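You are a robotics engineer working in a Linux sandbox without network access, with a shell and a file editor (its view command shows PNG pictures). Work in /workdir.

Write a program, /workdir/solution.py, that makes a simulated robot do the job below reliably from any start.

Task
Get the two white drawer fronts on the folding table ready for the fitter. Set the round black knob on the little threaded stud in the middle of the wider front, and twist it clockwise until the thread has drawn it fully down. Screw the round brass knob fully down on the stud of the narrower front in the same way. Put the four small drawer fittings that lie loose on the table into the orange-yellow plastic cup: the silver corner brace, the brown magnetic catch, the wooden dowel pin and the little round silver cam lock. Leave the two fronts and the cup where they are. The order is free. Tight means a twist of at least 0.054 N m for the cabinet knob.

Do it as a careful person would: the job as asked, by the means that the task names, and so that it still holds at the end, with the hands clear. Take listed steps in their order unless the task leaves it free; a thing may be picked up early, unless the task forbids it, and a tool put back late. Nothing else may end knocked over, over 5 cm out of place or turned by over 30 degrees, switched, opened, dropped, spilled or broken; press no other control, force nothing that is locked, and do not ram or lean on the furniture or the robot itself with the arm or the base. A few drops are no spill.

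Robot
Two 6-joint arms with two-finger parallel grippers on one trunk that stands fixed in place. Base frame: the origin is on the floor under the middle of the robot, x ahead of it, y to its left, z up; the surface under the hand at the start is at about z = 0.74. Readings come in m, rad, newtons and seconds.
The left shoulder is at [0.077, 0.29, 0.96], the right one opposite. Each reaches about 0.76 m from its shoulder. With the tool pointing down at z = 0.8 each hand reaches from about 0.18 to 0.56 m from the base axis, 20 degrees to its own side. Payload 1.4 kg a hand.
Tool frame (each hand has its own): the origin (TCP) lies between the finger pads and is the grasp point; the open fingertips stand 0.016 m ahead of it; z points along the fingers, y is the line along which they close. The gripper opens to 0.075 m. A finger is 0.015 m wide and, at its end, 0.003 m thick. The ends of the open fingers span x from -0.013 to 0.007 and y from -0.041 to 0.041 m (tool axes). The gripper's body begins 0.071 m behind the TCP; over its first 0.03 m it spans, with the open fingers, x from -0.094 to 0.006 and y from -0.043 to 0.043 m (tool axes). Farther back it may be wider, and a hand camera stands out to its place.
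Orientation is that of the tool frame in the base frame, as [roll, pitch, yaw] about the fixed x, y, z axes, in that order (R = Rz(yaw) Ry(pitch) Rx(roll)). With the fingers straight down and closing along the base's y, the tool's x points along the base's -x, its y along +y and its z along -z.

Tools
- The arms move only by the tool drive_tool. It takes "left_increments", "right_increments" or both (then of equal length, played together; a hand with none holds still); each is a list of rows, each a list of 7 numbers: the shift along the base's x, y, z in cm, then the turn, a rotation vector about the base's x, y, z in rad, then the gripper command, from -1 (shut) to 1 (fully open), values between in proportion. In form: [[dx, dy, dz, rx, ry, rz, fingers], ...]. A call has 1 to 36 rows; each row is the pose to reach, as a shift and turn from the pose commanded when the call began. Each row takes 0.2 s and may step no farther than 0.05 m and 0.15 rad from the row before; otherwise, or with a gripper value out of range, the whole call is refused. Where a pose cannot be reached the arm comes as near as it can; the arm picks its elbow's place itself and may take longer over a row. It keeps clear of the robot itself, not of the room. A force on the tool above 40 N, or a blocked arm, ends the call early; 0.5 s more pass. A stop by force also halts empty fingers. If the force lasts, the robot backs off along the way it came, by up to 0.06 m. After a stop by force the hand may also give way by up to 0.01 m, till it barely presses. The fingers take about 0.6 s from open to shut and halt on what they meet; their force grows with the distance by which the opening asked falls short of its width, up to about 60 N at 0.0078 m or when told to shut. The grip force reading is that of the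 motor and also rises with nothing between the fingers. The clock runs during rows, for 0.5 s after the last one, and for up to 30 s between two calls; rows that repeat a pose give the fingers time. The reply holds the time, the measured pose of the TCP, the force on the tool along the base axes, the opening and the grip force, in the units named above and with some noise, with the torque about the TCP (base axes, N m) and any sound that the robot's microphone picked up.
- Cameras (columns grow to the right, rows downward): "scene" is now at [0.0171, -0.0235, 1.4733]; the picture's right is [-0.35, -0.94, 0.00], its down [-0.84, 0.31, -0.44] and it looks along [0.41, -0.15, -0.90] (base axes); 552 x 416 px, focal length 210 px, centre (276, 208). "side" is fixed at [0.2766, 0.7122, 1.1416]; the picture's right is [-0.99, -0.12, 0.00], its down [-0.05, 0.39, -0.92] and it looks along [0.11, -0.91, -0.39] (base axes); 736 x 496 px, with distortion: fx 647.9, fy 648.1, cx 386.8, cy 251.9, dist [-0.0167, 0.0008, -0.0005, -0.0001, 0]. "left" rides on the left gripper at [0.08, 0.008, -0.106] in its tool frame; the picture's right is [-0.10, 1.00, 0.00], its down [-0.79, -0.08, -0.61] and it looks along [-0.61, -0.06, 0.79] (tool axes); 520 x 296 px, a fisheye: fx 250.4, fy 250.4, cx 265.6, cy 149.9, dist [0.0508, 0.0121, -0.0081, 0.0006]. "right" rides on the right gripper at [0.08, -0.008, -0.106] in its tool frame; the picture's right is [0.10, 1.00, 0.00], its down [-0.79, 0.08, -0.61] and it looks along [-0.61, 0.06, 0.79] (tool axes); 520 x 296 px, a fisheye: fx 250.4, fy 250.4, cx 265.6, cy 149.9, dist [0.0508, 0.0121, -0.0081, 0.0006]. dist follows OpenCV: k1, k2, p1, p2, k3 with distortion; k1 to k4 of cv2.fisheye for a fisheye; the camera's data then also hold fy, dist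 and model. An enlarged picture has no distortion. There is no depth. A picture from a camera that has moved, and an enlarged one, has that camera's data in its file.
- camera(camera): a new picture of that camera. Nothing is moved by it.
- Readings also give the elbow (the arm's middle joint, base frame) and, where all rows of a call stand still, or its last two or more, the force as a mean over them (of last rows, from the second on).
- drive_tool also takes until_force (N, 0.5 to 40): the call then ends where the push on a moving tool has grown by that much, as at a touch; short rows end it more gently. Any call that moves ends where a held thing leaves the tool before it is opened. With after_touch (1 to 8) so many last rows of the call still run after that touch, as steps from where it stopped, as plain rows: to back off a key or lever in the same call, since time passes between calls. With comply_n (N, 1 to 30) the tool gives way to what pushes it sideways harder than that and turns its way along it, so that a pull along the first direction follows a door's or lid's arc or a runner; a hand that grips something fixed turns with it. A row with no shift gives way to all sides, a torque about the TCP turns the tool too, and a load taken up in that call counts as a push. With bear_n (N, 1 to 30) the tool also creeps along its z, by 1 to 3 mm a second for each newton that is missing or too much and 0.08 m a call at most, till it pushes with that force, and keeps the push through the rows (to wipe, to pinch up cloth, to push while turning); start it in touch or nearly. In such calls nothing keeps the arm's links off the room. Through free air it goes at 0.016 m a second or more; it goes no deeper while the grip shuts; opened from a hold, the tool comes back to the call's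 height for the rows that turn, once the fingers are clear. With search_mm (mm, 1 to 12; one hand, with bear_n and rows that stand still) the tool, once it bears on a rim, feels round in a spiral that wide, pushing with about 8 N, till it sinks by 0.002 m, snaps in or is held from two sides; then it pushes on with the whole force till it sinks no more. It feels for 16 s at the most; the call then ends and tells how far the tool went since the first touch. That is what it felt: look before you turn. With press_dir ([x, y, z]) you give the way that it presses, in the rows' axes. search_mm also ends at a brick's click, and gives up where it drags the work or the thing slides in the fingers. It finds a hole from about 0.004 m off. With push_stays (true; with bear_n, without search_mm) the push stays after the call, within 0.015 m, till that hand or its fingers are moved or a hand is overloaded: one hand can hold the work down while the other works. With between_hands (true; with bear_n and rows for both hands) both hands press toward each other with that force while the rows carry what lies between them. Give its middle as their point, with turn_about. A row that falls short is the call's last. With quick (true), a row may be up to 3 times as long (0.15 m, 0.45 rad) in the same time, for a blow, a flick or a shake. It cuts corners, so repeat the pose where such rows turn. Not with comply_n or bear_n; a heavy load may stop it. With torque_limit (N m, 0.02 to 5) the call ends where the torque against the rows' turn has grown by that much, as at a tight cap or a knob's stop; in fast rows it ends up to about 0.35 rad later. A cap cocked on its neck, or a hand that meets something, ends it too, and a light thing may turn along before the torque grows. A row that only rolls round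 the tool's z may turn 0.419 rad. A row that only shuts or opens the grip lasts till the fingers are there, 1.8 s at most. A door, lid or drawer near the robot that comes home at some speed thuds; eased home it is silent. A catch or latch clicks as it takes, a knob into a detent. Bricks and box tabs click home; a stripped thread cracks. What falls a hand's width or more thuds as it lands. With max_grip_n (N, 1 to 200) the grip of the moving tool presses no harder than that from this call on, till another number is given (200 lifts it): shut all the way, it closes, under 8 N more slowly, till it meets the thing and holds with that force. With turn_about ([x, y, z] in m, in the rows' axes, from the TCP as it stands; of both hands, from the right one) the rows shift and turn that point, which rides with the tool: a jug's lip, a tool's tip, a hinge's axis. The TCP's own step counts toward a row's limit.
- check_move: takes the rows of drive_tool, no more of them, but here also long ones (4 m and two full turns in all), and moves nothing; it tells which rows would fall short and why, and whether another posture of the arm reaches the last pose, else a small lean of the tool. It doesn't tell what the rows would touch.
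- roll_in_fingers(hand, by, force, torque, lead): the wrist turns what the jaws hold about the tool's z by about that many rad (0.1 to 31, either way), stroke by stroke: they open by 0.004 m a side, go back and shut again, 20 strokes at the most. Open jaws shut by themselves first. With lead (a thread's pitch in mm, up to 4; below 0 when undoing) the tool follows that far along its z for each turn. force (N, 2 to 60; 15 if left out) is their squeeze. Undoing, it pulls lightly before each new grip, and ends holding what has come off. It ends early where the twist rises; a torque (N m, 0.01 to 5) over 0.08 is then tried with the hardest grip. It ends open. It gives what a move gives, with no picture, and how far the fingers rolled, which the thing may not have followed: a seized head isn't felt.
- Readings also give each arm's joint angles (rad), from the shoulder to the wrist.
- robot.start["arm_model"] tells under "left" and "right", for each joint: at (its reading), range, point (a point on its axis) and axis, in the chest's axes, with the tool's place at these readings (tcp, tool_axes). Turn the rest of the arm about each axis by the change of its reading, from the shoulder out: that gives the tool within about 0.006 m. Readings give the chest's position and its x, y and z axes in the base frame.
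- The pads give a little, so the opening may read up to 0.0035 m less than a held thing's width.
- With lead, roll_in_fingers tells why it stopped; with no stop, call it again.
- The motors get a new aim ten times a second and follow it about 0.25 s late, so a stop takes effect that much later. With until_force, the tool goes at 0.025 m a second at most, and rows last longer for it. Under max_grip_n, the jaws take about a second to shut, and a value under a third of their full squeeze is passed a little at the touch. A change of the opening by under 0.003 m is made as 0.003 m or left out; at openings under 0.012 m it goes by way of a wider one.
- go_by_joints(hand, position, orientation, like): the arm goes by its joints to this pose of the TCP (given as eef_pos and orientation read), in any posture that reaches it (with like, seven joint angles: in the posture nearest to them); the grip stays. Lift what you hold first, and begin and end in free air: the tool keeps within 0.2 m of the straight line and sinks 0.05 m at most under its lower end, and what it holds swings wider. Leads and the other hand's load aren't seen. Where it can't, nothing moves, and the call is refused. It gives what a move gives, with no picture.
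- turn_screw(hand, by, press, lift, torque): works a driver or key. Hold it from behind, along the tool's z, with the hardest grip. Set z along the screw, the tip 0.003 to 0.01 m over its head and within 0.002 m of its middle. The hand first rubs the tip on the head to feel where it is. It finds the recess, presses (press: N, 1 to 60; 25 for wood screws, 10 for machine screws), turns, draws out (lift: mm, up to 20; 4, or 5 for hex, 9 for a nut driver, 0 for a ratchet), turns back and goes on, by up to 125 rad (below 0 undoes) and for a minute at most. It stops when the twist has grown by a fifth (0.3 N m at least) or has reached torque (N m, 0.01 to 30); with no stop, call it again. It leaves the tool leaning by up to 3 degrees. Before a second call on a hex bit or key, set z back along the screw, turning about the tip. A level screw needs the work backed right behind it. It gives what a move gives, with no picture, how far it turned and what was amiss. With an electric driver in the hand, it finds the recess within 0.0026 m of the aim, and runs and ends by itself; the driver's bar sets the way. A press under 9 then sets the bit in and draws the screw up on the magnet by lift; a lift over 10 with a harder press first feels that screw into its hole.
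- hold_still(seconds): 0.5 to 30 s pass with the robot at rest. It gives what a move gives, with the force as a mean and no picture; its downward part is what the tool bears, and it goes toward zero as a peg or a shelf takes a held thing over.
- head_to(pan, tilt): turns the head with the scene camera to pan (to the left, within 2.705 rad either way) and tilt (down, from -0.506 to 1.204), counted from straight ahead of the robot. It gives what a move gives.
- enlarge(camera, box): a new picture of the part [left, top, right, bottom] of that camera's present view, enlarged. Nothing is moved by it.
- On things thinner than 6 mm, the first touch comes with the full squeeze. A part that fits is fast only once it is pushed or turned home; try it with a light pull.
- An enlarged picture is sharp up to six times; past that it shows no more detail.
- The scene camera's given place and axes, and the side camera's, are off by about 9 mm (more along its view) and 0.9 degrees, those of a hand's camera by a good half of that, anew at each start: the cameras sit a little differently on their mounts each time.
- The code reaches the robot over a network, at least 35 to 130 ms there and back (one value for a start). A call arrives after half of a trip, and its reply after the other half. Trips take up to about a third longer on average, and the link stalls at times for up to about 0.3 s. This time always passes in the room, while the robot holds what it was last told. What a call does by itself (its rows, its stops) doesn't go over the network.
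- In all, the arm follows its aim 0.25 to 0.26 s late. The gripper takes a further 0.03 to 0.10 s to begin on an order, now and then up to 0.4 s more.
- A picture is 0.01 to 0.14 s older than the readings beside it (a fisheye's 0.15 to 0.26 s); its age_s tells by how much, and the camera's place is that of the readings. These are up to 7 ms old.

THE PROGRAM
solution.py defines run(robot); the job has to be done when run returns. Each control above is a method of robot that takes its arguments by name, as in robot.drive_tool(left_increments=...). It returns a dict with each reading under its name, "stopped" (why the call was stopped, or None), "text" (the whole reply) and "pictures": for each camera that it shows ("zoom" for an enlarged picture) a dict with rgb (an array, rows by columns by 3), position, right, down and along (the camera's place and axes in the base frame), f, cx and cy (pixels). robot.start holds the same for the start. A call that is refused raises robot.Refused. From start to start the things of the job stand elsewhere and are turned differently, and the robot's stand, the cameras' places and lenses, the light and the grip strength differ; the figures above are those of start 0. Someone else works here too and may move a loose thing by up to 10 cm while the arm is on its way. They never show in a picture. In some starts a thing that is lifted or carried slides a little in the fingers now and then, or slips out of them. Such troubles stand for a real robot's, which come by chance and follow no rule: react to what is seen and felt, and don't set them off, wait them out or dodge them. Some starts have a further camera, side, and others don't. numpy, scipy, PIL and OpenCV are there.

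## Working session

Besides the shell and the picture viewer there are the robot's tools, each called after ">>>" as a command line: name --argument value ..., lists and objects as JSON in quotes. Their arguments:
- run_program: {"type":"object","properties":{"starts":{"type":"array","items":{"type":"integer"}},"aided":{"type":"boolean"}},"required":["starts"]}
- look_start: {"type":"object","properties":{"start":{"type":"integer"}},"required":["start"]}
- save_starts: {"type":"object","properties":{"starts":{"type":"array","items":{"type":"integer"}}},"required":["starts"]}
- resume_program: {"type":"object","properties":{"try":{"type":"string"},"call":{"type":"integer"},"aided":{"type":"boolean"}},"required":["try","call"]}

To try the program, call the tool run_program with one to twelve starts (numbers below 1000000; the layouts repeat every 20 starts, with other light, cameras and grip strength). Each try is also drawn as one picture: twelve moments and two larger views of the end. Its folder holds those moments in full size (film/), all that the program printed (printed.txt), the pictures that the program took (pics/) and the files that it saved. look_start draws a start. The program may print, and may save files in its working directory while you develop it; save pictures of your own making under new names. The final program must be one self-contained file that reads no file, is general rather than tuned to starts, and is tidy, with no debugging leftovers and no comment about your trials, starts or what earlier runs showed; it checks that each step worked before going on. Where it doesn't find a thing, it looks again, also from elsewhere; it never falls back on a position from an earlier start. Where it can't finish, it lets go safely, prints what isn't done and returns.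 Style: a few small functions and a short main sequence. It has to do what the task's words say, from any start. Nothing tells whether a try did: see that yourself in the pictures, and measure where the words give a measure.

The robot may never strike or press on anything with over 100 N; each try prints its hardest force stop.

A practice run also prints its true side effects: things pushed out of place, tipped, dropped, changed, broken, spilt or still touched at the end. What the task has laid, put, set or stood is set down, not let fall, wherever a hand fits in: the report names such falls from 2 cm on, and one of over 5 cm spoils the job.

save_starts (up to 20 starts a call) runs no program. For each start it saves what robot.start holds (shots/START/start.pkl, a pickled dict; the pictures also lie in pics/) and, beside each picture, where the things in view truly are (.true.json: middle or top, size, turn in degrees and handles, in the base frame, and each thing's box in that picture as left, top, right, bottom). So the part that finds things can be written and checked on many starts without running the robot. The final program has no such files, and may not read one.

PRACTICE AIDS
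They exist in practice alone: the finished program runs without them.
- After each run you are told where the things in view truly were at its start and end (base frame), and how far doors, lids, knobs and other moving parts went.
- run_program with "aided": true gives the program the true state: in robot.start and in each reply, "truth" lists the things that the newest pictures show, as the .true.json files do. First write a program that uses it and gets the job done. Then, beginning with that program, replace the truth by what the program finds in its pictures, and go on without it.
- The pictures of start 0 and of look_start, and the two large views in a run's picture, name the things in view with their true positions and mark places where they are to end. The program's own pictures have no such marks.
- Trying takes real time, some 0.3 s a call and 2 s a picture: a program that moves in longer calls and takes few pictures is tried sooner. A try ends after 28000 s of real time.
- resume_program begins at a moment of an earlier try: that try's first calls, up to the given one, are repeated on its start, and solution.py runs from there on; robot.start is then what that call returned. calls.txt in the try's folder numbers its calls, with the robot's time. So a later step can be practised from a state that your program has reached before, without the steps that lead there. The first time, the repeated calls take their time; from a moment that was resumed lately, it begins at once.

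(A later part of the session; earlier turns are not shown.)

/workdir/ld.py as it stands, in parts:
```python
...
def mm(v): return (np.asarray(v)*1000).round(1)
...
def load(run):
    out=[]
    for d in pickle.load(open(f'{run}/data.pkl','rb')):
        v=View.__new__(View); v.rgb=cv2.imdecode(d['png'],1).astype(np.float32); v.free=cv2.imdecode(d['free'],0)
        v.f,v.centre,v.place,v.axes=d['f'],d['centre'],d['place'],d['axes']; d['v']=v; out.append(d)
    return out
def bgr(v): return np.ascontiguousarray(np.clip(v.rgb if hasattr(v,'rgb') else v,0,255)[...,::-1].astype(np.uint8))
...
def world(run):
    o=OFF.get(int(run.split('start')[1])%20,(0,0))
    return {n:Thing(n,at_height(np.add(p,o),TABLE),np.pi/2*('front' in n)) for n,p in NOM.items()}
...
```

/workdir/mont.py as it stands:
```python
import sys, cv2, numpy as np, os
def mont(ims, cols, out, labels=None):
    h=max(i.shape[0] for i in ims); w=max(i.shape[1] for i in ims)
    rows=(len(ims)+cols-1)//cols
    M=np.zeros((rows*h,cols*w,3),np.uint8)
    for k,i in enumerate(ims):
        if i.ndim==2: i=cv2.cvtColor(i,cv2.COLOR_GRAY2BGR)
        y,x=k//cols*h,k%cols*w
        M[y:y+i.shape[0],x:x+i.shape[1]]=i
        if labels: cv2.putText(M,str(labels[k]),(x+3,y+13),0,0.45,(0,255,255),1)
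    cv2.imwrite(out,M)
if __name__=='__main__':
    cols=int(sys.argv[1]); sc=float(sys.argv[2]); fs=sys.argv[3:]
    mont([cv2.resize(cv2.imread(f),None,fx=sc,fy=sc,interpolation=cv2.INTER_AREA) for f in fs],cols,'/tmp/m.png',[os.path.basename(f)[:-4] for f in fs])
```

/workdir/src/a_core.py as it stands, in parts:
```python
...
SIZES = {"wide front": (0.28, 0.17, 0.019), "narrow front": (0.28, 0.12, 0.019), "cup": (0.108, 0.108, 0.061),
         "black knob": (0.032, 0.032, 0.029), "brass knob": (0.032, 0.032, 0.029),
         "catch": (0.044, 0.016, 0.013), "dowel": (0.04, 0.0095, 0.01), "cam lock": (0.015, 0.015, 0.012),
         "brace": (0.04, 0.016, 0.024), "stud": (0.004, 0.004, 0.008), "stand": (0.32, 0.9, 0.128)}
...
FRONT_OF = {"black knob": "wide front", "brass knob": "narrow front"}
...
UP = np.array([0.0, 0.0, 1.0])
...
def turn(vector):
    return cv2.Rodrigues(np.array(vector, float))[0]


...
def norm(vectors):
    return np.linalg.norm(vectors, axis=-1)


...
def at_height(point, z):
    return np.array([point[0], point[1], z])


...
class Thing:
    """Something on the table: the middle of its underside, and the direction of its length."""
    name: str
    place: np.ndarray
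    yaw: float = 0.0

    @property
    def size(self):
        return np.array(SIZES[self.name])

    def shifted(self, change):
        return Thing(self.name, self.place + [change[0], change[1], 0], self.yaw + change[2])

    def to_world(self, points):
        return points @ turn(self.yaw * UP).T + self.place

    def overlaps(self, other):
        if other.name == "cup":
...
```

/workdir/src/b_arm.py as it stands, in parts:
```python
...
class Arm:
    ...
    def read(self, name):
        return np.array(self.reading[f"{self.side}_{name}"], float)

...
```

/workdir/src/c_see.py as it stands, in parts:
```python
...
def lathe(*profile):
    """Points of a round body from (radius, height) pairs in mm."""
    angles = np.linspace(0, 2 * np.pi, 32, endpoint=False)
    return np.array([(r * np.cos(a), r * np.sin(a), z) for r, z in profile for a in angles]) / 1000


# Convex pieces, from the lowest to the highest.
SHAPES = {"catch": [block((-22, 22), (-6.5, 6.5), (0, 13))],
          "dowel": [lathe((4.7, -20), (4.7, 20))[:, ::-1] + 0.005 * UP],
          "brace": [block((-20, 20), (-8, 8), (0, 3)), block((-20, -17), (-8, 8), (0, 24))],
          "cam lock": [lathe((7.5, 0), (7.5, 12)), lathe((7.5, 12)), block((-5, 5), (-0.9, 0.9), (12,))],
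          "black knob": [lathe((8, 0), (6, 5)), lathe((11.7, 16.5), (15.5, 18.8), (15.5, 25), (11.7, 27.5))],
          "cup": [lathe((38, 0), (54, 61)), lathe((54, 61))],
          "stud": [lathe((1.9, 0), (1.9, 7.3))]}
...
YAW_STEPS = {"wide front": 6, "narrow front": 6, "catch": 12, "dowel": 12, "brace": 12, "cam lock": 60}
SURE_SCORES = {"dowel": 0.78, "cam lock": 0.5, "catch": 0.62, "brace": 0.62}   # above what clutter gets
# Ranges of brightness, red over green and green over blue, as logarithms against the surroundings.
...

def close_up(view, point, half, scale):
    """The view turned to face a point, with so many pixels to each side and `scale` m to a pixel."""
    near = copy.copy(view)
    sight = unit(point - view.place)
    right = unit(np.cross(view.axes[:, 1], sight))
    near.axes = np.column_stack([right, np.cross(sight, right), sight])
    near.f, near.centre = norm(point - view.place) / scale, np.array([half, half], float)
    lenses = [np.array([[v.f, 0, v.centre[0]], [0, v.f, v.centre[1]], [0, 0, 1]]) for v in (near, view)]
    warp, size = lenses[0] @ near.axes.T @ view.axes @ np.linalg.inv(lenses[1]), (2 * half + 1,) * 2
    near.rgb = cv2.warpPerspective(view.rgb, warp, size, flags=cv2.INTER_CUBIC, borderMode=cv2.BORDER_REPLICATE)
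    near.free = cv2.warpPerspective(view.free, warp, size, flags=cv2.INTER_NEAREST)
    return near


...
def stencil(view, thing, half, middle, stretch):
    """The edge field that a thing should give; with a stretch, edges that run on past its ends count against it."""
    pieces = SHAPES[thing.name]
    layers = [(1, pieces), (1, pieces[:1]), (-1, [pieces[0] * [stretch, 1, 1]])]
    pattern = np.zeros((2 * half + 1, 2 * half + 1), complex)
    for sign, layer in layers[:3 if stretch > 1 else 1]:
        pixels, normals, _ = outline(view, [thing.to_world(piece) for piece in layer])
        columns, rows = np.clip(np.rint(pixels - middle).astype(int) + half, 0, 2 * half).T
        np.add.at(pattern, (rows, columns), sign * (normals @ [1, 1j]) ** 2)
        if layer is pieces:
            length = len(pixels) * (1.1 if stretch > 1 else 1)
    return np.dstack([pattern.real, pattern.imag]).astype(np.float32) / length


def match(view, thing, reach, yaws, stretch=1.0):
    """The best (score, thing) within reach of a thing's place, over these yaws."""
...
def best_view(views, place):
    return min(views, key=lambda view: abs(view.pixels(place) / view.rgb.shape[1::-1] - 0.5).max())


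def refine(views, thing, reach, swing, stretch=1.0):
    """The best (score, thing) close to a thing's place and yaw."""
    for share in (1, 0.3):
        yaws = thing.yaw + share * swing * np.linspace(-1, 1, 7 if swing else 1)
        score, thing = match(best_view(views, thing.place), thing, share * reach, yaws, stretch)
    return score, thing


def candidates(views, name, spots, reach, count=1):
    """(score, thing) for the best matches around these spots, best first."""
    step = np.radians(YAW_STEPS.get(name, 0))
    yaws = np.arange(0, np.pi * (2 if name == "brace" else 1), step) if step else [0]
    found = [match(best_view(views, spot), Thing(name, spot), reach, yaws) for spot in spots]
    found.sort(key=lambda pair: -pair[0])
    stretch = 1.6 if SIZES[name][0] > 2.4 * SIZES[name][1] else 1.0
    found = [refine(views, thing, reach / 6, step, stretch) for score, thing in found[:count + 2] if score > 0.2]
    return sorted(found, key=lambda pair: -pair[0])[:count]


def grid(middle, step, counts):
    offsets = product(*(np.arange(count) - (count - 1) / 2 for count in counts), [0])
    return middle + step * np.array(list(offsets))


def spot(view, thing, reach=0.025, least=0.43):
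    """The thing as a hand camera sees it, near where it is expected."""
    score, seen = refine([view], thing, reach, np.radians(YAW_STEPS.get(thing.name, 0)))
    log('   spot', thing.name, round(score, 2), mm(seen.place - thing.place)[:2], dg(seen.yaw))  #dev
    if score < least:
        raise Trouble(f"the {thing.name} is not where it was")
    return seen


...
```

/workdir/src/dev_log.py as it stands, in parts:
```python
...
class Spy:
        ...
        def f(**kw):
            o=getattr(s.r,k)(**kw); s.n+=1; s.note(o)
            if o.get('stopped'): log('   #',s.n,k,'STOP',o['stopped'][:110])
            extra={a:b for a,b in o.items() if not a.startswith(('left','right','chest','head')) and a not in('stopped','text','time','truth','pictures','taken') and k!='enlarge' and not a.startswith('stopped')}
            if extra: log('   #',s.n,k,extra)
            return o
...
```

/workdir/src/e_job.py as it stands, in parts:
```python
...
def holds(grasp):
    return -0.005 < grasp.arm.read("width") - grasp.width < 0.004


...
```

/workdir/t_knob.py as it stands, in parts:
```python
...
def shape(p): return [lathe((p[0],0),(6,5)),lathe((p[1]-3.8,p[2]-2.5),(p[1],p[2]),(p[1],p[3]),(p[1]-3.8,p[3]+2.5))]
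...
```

```bash
cd /workdir
cp -r src src_old3; cat > t_a.py <<'E'
from ld import *
ims=[]
for run,n in (('0','black knob'),('5','brass knob'),('15','black knob'),('5','black knob'),('16','brass knob'),('0','brace')):
    D=load('runs/013_start'+run)
    d=[d for d in D if d['tag']=='fallen '+n][0]
    t=min([t for t in d['truth'] if n[-4:] in t['name']],key=lambda t:norm(np.array(t['centre'][:2])-d['meta']['pose'][0][:2]))
    P=np.array(t['centre'])+d['off']; v=close_up(d['v'],P,200,0.00015); im=bgr(np.clip(v.rgb*1.5,0,255))
    for k in range(0,400,67): cv2.line(im,(k,0),(k,8),(0,255,0),1)
    ims.append(im); print(run,n,t,v.axes[:,2])
mont(ims,3,'/tmp/m.png')
E
python3 t_a.py
```

```text
0 black knob {'name': 'cabinet knob', 'centre': [0.264, 0.057, 0.757], 'size': [0.032, 0.032, 0.029], 'yaw': -19.0, 'tilt': 102, 'foot_top_z': [0.735, 0.779]} [ 0.173  0.358 -0.917]
5 brass knob {'name': 'cabinet knob', 'centre': [0.276, 0.056, 0.753], 'size': [0.032, 0.032, 0.029], 'yaw': 4.0, 'tilt': 68, 'foot_top_z': [0.731, 0.774]} [ 0.215 -0.304 -0.928]
15 black knob {'name': 'cabinet knob', 'centre': [0.337, -0.095, 0.753], 'size': [0.032, 0.032, 0.029], 'yaw': -19.0, 'tilt': 68, 'foot_top_z': [0.73, 0.776]} [ 0.285  0.255 -0.924]
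5 black knob {'name': 'cabinet knob', 'centre': [0.294, 0.036, 0.753], 'size': [0.032, 0.032, 0.029], 'yaw': -103.0, 'tilt': 68, 'foot_top_z': [0.727, 0.778]} [ 0.169  0.311 -0.935]
16 brass knob {'name': 'cabinet knob', 'centre': [0.228, -0.027, 0.753], 'size': [0.032, 0.032, 0.029], 'yaw': 21.0, 'tilt': 68, 'foot_top_z': [0.727, 0.779]} [ 0.176  0.342 -0.923]
0 brace {'name': 'corner brace', 'centre': [0.536, -0.211, 0.748], 'size': [0.04, 0.016, 0.012], 'yaw': 14.0, 'tilt': 90, 'foot_top_z': [0.74, 0.756]} [ 0.413  0.103 -0.905]
```

View /tmp/m.png

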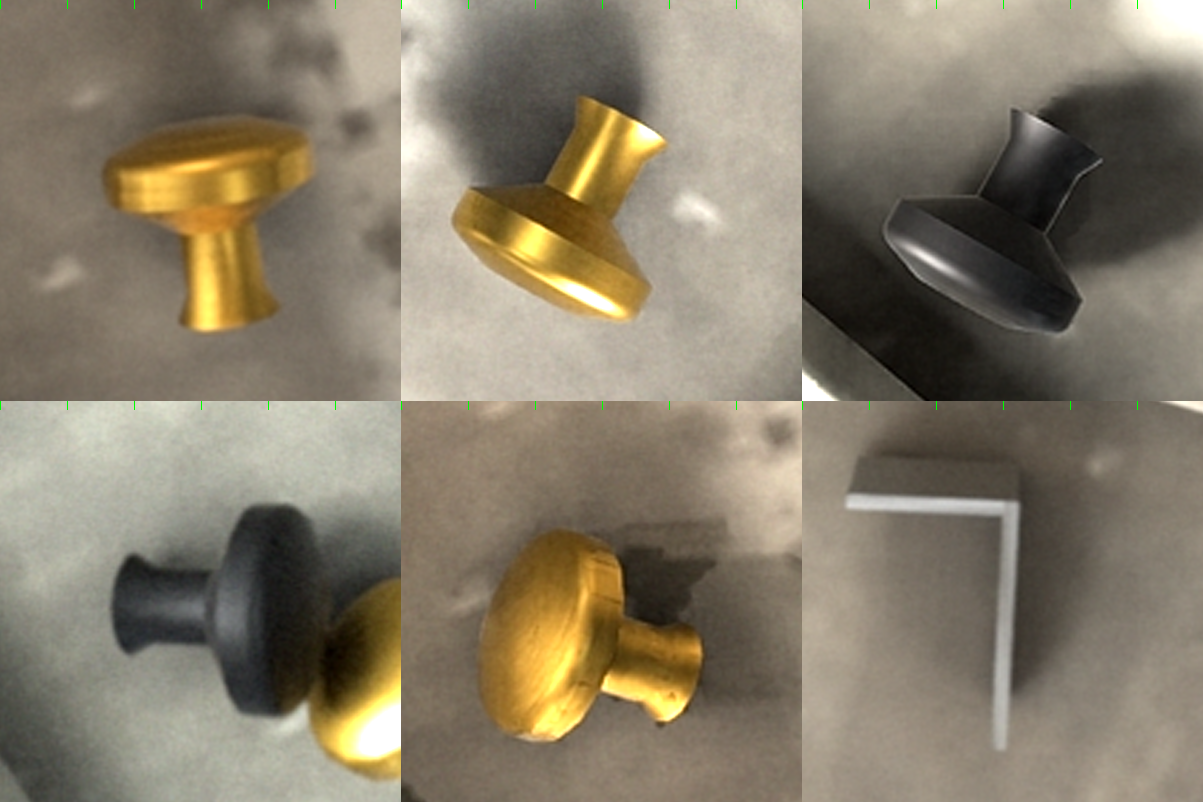

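View /workdir/runs/012_start72/film.png

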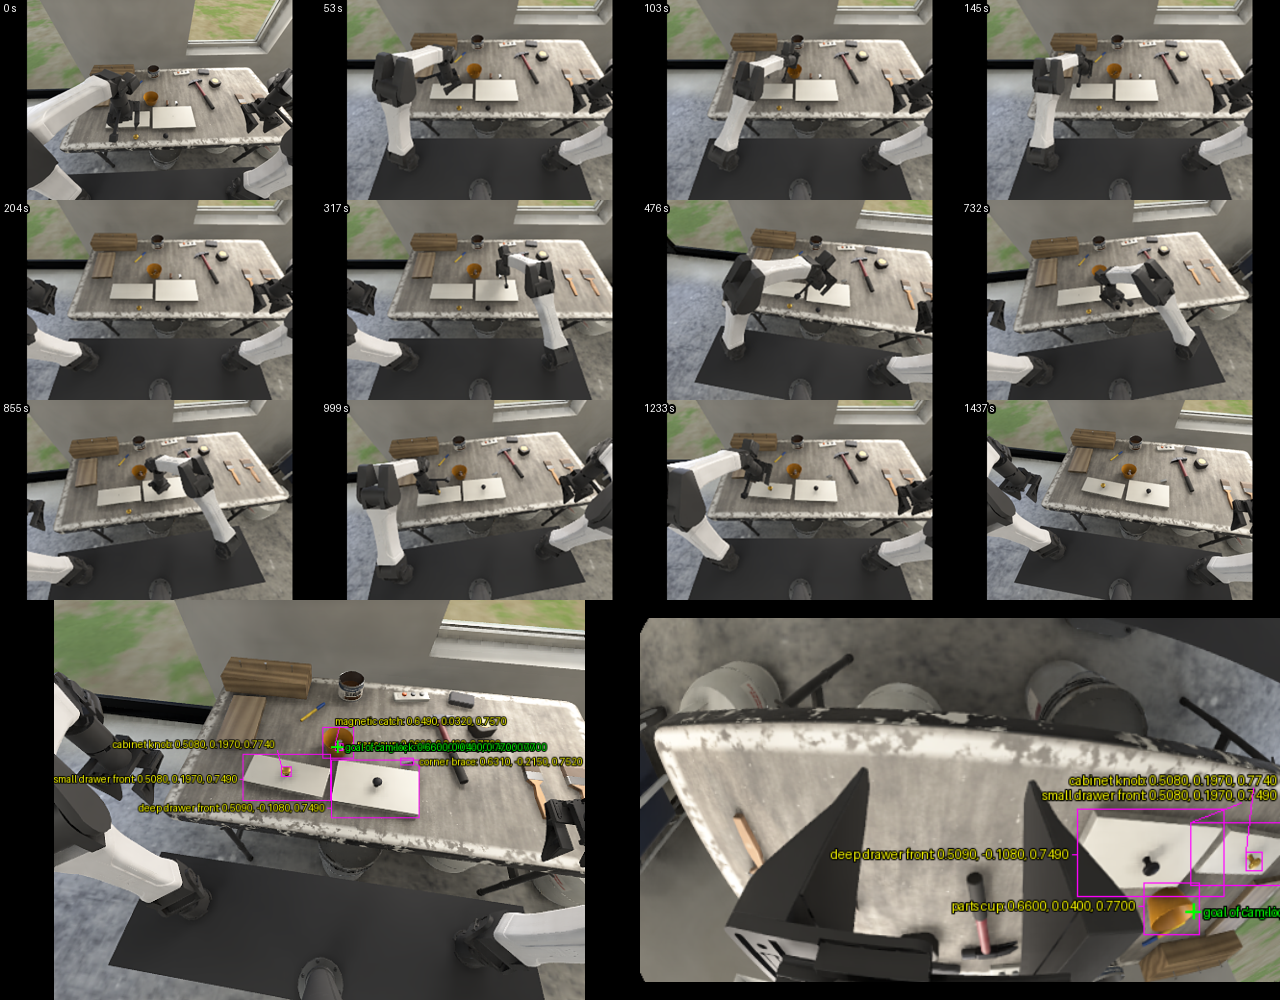

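```bash
cd /workdir; cat t_knob.py | head -40; python3 - <<'E'
import re
p='src/a_core.py'; s=open(p).read()
s=s.replace('''    """Something on the table: the middle of its underside, and the direction of its length."""
    name: str
    place: np.ndarray
    yaw: float = 0.0

    @property
    def size(self):
        return np.array(SIZES[self.name])
''','''    """Something on the table: the middle of its underside, the direction of its length and its tilt about that."""
    name: str
    place: np.ndarray
    yaw: float = 0.0
    tilt: float = 0.0

    @property
    def size(self):
        return abs(turn([self.tilt, 0, 0])) @ SIZES[self.name]
''')
open(p,'w').write(s)
p='src/c_see.py'; s=open(p).read()
s=s.replace('''# Convex pieces, from the lowest to the highest.
''','''# The convex pieces of each thing as it stands.
''')
s=s.replace('''          "black knob": [lathe((8, 0), (6, 5)), lathe((11.7, 16.5), (15.5, 18.8), (15.5, 25), (11.7, 27.5))],
''','''          "black knob": [lathe((7.8, 0), (5.7, 4)), lathe((5.7, 4), (5.7, 14)),
                         lathe((5.7, 14), (15.5, 19), (15.5, 25), (11.7, 27.5))],
''')
s=s.replace('''SURE_SCORES =''','''FALLEN = {"brace": (90, -90), "cam lock": (90,), **dict.fromkeys(FRONT_OF, (68, 102, 180))}    # tilts after a fall
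SURE_SCORES =''')
s=s.replace('''def close_up(''','''def frame(thing):
    """Origin and axes of a thing's shape."""
    axes = turn(thing.yaw * UP) @ turn([thing.tilt, 0, 0])
    lowest = (np.vstack(SHAPES[thing.name]) @ axes[2]).min() if thing.tilt else 0
    return thing.place - at_height(axes[:, 2] * SIZES[thing.name][2] / 2, lowest), axes


def yaw_step(thing):
    return np.radians(15 if thing.tilt else YAW_STEPS.get(thing.name, 0))


def close_up(''')
s=s.replace('''    pieces = SHAPES[thing.name]
    layers =''','''    origin, axes = frame(thing)
    pieces = sorted(SHAPES[thing.name], key=lambda piece: round(piece.mean(0) @ axes[2], 4))
    layers =''')
s=s.replace("[thing.to_world(piece) for piece in layer]","[piece @ axes.T + origin for piece in layer]")
old=s[s.index("def candidates("):s.index("def grid(")]
new='''def candidates(views, name, spots, reach, count=1, tilt=0.0):
    """(score, thing) for the best matches around these spots, best first."""
    things = [Thing(name, spot, 0.0, tilt) for spot in spots]
    step, (length, breadth, _) = yaw_step(things[0]), things[0].size
    yaws = np.arange(0, np.pi * (2 if name == "brace" or tilt else 1), step) if step else [0]
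    found = sorted((match(best_view(views, thing.place), thing, reach, yaws) for thing in things),
                   key=lambda pair: -pair[0])
    stretch = 1.6 if length > 2.4 * breadth else 1.0
    found = [refine(views, thing, reach / 6, step, stretch) for score, thing in found[:count + 2] if score > 0.2]
    return sorted(found, key=lambda pair: -pair[0])[:count]


'''
s=s.replace(old,new)
s=s.replace("refine([view], thing, reach, np.radians(YAW_STEPS.get(thing.name, 0)))","refine([view], thing, reach, yaw_step(thing))")
open(p,'w').write(s)
E
cat > t_fall.py <<'E'
from ld import *
import time
TN={'cam lock':'cam lock','catch':'magnetic catch','brace':'corner brace','black knob':'cabinet knob','brass knob':'cabinet knob'}
for run in sorted(glob.glob('runs/013_*')):
    D=load(run); T=[d for d in D if d['tag']=='tile'][-4:]; tiles=[d['v'] for d in T]; W=world(run); print(run)
    tr={(t['name'],tuple(t['centre'])):t for d in T for t in d['truth']}.values()
    middle=(W['wide front'].place+W['narrow front'].place)/2+[.04,0,0]
    print('   truth',[(t['name'][:7],mm(t['centre'][:2]).round().tolist(),t['tilt']) for t in tr if t['name'] in('cam lock','corner brace','cabinet knob')])
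    for n in FALLEN:
        t0=time.time(); f=[]
        for tilt in (0,*FALLEN[n]): f+=candidates(tiles,n,grid(middle,0.09,(7,9)),0.05,3,np.radians(tilt))
        f.sort(key=lambda p:-p[0])
        print(f'  {n:10}',' '.join(f"{s:.2f}({t.place[0]*1000:.0f},{t.place[1]*1000:.0f},t{np.degrees(t.tilt):.0f})" for s,t in f[:7]),f'{time.time()-t0:.0f}s')
E
timeout 550 python3 t_fall.py
```

```text
from ld import *
V=[]
for r in sorted(glob.glob('runs/008*')):
    D=load(r)
    for a,d in zip(D,D[1:]):
        if d['tag']=='onstud':
            fn=a['front'][0]; F=Thing(*a['front']); 
            tw,_,(F,)=fit_fronts(a['v'],[F],(0.03,0.08),(0.0001,0.05),24)
            v=d['v']; v.place=a['v'].place.copy(); v.axes=a['v'].axes.copy(); v.nudge(tw)
            T=d['known']['deep drawer front' if fn=='wide front' else 'small drawer front']
            k=[t for t in d['truth'] if 'knob' in t['name'] and norm(np.array(t['centre'][:2])-T['centre'][:2])<0.01][0]
            V.append((v,Thing('black knob' if fn=='wide front' else 'brass knob',at_height(F.place,k['foot_top_z'][0]))))
def shape(p): return [lathe((p[0],0),(6,5)),lathe((p[1]-3.8,p[2]-2.5),(p[1],p[2]),(p[1],p[3]),(p[1]-3.8,p[3]+2.5))]
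def errs(p):
    SHAPES['black knob']=SHAPES['brass knob']=shape(p); out=[]
    for v,k in V:
        f,A=fit_round(v,k,np.eye(3),(0.005,0.005,0.005,0.1,0.1))
        ahead=unit(at_height(v.place-k.place,0)); side=np.cross(UP,ahead)
        out.append([(f-k.place)@ahead*1000,(f-k.place)@side*1000,(f-k.place)[2]*1000,np.degrees(A[:,2]@ahead),np.degrees(A[:,2]@side)])
    return np.array(out)
for p in ([8,15.8,21,25.5],[8,15.8,20,25.5],[8,15.6,20,25.5],[8,15.6,19.5,25.5],[8,15.6,20,26.5],[8,15.6,19,25],[8.3,15.7,20,25.5]):
    e=errs(p); print(p,e.mean(0),e.std(0),len(e))
runs/013_start0
   truth [('corner ', [536.0, -211.0], 90), ('cam loc', [500.0, 176.0], 180), ('cabinet', [417.0, -152.0], 68)]
  brace      0.67(348,19,t90) 0.65(332,-37,t-90) 0.59(471,-29,t-90) 0.57(533,-215,t90) 0.56(332,-278,t90) 0.54(340,-286,t-90) 0.53(524,-219,t0) 20s
  cam lock   0.62(495,178,t0) 0.62(495,177,t0) 0.57(419,-150,t90) 0.57(419,-150,t90) 0.56(187,346,t90) 0.25(417,-147,t0) 7s
  black knob 0.73(424,-154,t68) 0.58(418,-154,t0) 0.58(418,-154,t0) 0.57(417,-154,t0) 0.48(417,-150,t68) 0.44(413,-154,t102) 0.44(412,-154,t102) 21s
  brass knob 0.49(259,59,t102) 0.34(678,136,t68) 0.34(678,136,t68) 0.34(679,135,t68) 0.33(258,59,t0) 0.27(591,-66,t102) 0.27(591,-66,t102) 5s
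runs/013_start10
   truth []
  brace      0.69(538,-251,t0) 0.68(336,-79,t-90) 0.67(344,-71,t90) 0.61(350,-24,t90) 0.57(475,-71,t-90) 0.55(475,-72,t-90) 0.52(483,-78,t90) 28s
  cam lock   0.81(603,110,t0) 0.63(456,-35,t90) 0.54(510,-248,t90) 0.51(355,-47,t90) 0.39(518,-251,t0) 0.35(289,-186,t0) 8s
  black knob 0.68(283,-182,t180) 0.66(278,-178,t0) 0.41(285,-182,t68) 0.34(208,-198,t102) 0.33(196,-283,t102) 0.32(313,-182,t68) 0.32(196,-283,t102) 27s
  brass knob 0.31(687,90,t68) 0.31(731,61,t68) 0.30(616,-14,t68) 0.25(534,-68,t102) 0.24(554,-69,t0) 0.23(578,-93,t102) 0.23(601,-14,t102) 7s
runs/013_start15
   truth [('corner ', [593.0, -201.0], 0), ('cam loc', [582.0, 182.0], 0), ('cabinet', [337.0, -95.0], 68), ('cabinet', [368.0, 99.0], 180)]
  brace      0.82(583,-200,t0) 0.68(378,-34,t-90) 0.66(386,-26,t90) 0.62(482,14,t90) 0.57(802,-429,t0) 0.56(583,323,t90) 0.51(383,-283,t-90) 23s
  cam lock   0.82(577,184,t0) 0.59(549,-193,t90) 0.58(550,-193,t90) 0.55(500,9,t90) 0.45(554,-197,t0) 0.39(563,-200,t0) 8s
  black knob 0.43(643,-173,t68) 0.43(640,-173,t68) 0.42(372,92,t68) 0.35(303,-76,t0) 0.35(633,-175,t0) 0.34(792,-426,t102) 0.34(632,-176,t0) 25s
  brass knob 0.83(355,102,t0) 0.83(355,102,t0) 0.82(361,104,t180) 0.82(362,103,t180) 0.67(364,104,t68) 0.67(364,104,t68) 0.42(358,103,t102) 8s
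runs/013_start16
   truth [('corner ', [499.0, -298.0], 0), ('cam loc', [473.0, 93.0], 0), ('cabinet', [227.0, -246.0], 68)]
  brace      0.75(488,-308,t0) 0.58(275,-146,t-90) 0.57(275,-146,t-90) 0.57(283,-138,t90) 0.51(274,-389,t90) 0.50(415,-141,t-90) 0.48(301,160,t90) 24s
  cam lock   0.68(464,84,t0) 0.50(180,-345,t90) 0.50(373,-121,t90) 0.49(293,-116,t90) 0.30(469,-306,t0) 0.25(181,-253,t0) 7s
  black knob 0.55(216,-254,t68) 0.54(215,-254,t68) 0.46(212,-251,t102) 0.45(212,-252,t102) 0.35(270,-93,t68) 0.33(452,-302,t102) 0.31(201,-29,t0) 26s
  brass knob 0.62(219,-34,t68) 0.40(215,-34,t0) 0.35(216,-32,t102) 0.32(674,-10,t68) 0.30(629,21,t68) 0.26(208,-29,t180) 0.23(507,-92,t0) 7s
runs/013_start2
   truth [('corner ', [540.0, -189.0], 90), ('cam loc', [575.0, 135.0], 0), ('cabinet', [259.0, -90.0], 68)]
  brace      0.66(554,-179,t-90) 0.63(357,-27,t90) 0.62(370,15,t-90) 0.59(489,-27,t-90) 0.57(453,15,t90) 0.53(496,-35,t90) 0.50(569,-184,t0) 25s
  cam lock   0.64(586,140,t0) 0.63(587,139,t0) 0.59(552,-183,t90) 0.44(219,-347,t90) 0.43(219,-295,t90) 0.35(746,-330,t0) 7s
  black knob 0.70(271,-86,t68) 0.43(267,-83,t0) 0.40(219,220,t102) 0.40(270,-85,t102) 0.38(219,219,t102) 0.31(327,-273,t68) 0.30(341,47,t68) 24s
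  brass knob 0.83(297,31,t0) 0.82(297,31,t0) 0.77(303,32,t180) 0.77(303,32,t180) 0.76(303,32,t180) 0.44(304,33,t68) 0.44(304,34,t68) 7s
runs/013_start3
   truth [('corner ', [553.0, -209.0], 0), ('cam loc', [501.0, 198.0], 180), ('cabinet', [295.0, -87.0], 68), ('cabinet', [261.0, 82.0], 68)]
  brace      0.87(547,-213,t0) 0.58(332,-38,t-90) 0.57(340,-31,t90) 0.56(554,-214,t-90) 0.56(550,-218,t90) 0.55(534,320,t90) 0.46(486,-31,t-90) 24s
  cam lock   0.58(536,-217,t90) 0.47(499,195,t0) 0.47(499,195,t0) 0.46(537,-120,t90) 0.42(349,-8,t90) 0.30(723,-340,t0) 7s
  black knob 0.39(287,-87,t102) 0.36(194,128,t102) 0.36(195,128,t102) 0.35(325,16,t68) 0.35(290,-87,t68) 0.35(310,-60,t68) 0.30(302,-272,t0) 25s
  brass knob 0.59(258,83,t68) 0.35(245,85,t0) 0.34(257,82,t102) 0.31(678,129,t68) 0.31(678,129,t68) 0.28(251,87,t180) 0.25(570,-49,t102) 7s
runs/013_start5
   truth [('corner ', [551.0, -211.0], 90), ('cam loc', [540.0, 182.0], 90)]
  brace      0.68(549,-210,t90) 0.68(345,-26,t90) 0.65(337,-34,t-90) 0.58(440,17,t90) 0.55(476,-26,t-90) 0.55(548,-140,t0) 0.54(449,25,t-90) 22s
  cam lock   0.54(193,-130,t90) 0.53(551,-204,t90) 0.52(540,188,t90) 0.45(541,187,t0) 0.45(302,36,t0) 0.44(302,36,t0) 7s
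  black knob 0.67(293,41,t68) 0.44(520,-195,t68) 0.40(292,40,t102) 0.39(516,-189,t0) 0.38(277,47,t0) 0.37(208,222,t102) 0.36(198,-121,t102) 24s
  brass knob 0.57(272,69,t68) 0.56(270,68,t102) 0.31(682,141,t68) 0.30(731,106,t68) 0.28(589,-46,t102) 0.25(575,-42,t102) 0.24(275,56,t0) 6s
runs/013_start7
   truth []
  brace      0.66(559,-358,t0) 0.57(346,-119,t90) 0.53(340,-126,t-90) 0.52(480,-119,t-90) 0.51(353,-72,t90) 0.50(363,179,t90) 0.47(348,-376,t-90) 21s
  cam lock   0.62(357,-83,t90) 0.59(489,98,t0) 0.58(489,98,t0) 0.55(461,-96,t90) 0.55(538,-358,t90) 0.35(317,-150,t0) 7s
  black knob 0.67(311,-147,t180) 0.67(305,-143,t0) 0.66(310,-147,t180) 0.66(310,-147,t180) 0.66(304,-143,t0) 0.66(304,-143,t0) 0.45(313,-148,t68) 22s
  brass knob 0.84(273,-9,t0) 0.58(279,-9,t180) 0.49(281,-11,t68) 0.32(272,-7,t102) 0.32(685,47,t68) 0.31(734,15,t68) 0.27(557,-115,t0) 5s
```

```bash
cd /workdir && ls && wc -l src/*.py && cat mk.sh
```

```text
__pycache__
base.py
fit1.py
fit2.py
fit3.py
kin.py
ld.py
mk.sh
mont.py
pics
runs
shots
solution.py
src
src_old1
src_old2
src_old3
start0
t_a.py
t_cam.py
t_cup.py
t_cup2.py
t_det.py
t_dim.py
t_dim2.py
t_eng.py
t_fall.py
t_knob.py
t_low.py
t_plan.py
t_spot.py
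t_stud.py
t_v.py
tab.py
  203 src/a_core.py
  244 src/b_arm.py
  253 src/c_see.py
  124 src/d_plan.py
   33 src/dev_data.py
   28 src/dev_drop.py
   32 src/dev_knob.py
   25 src/dev_knob2.py
   34 src/dev_log.py
  392 src/e_job.py
 1368 total
#!/bin/bash
# mk.sh [final | extra.py]
cd /workdir/src
if [ "$1" = final ]; then cat a_core.py b_arm.py c_see.py d_plan.py e_job.py | grep -v '#dev$' > ../solution.py
else cat a_core.py b_arm.py c_see.py d_plan.py dev_log.py e_job.py $1 > ../solution.py; fi
python3 -m py_compile ../solution.py && wc -l ../solution.py
```

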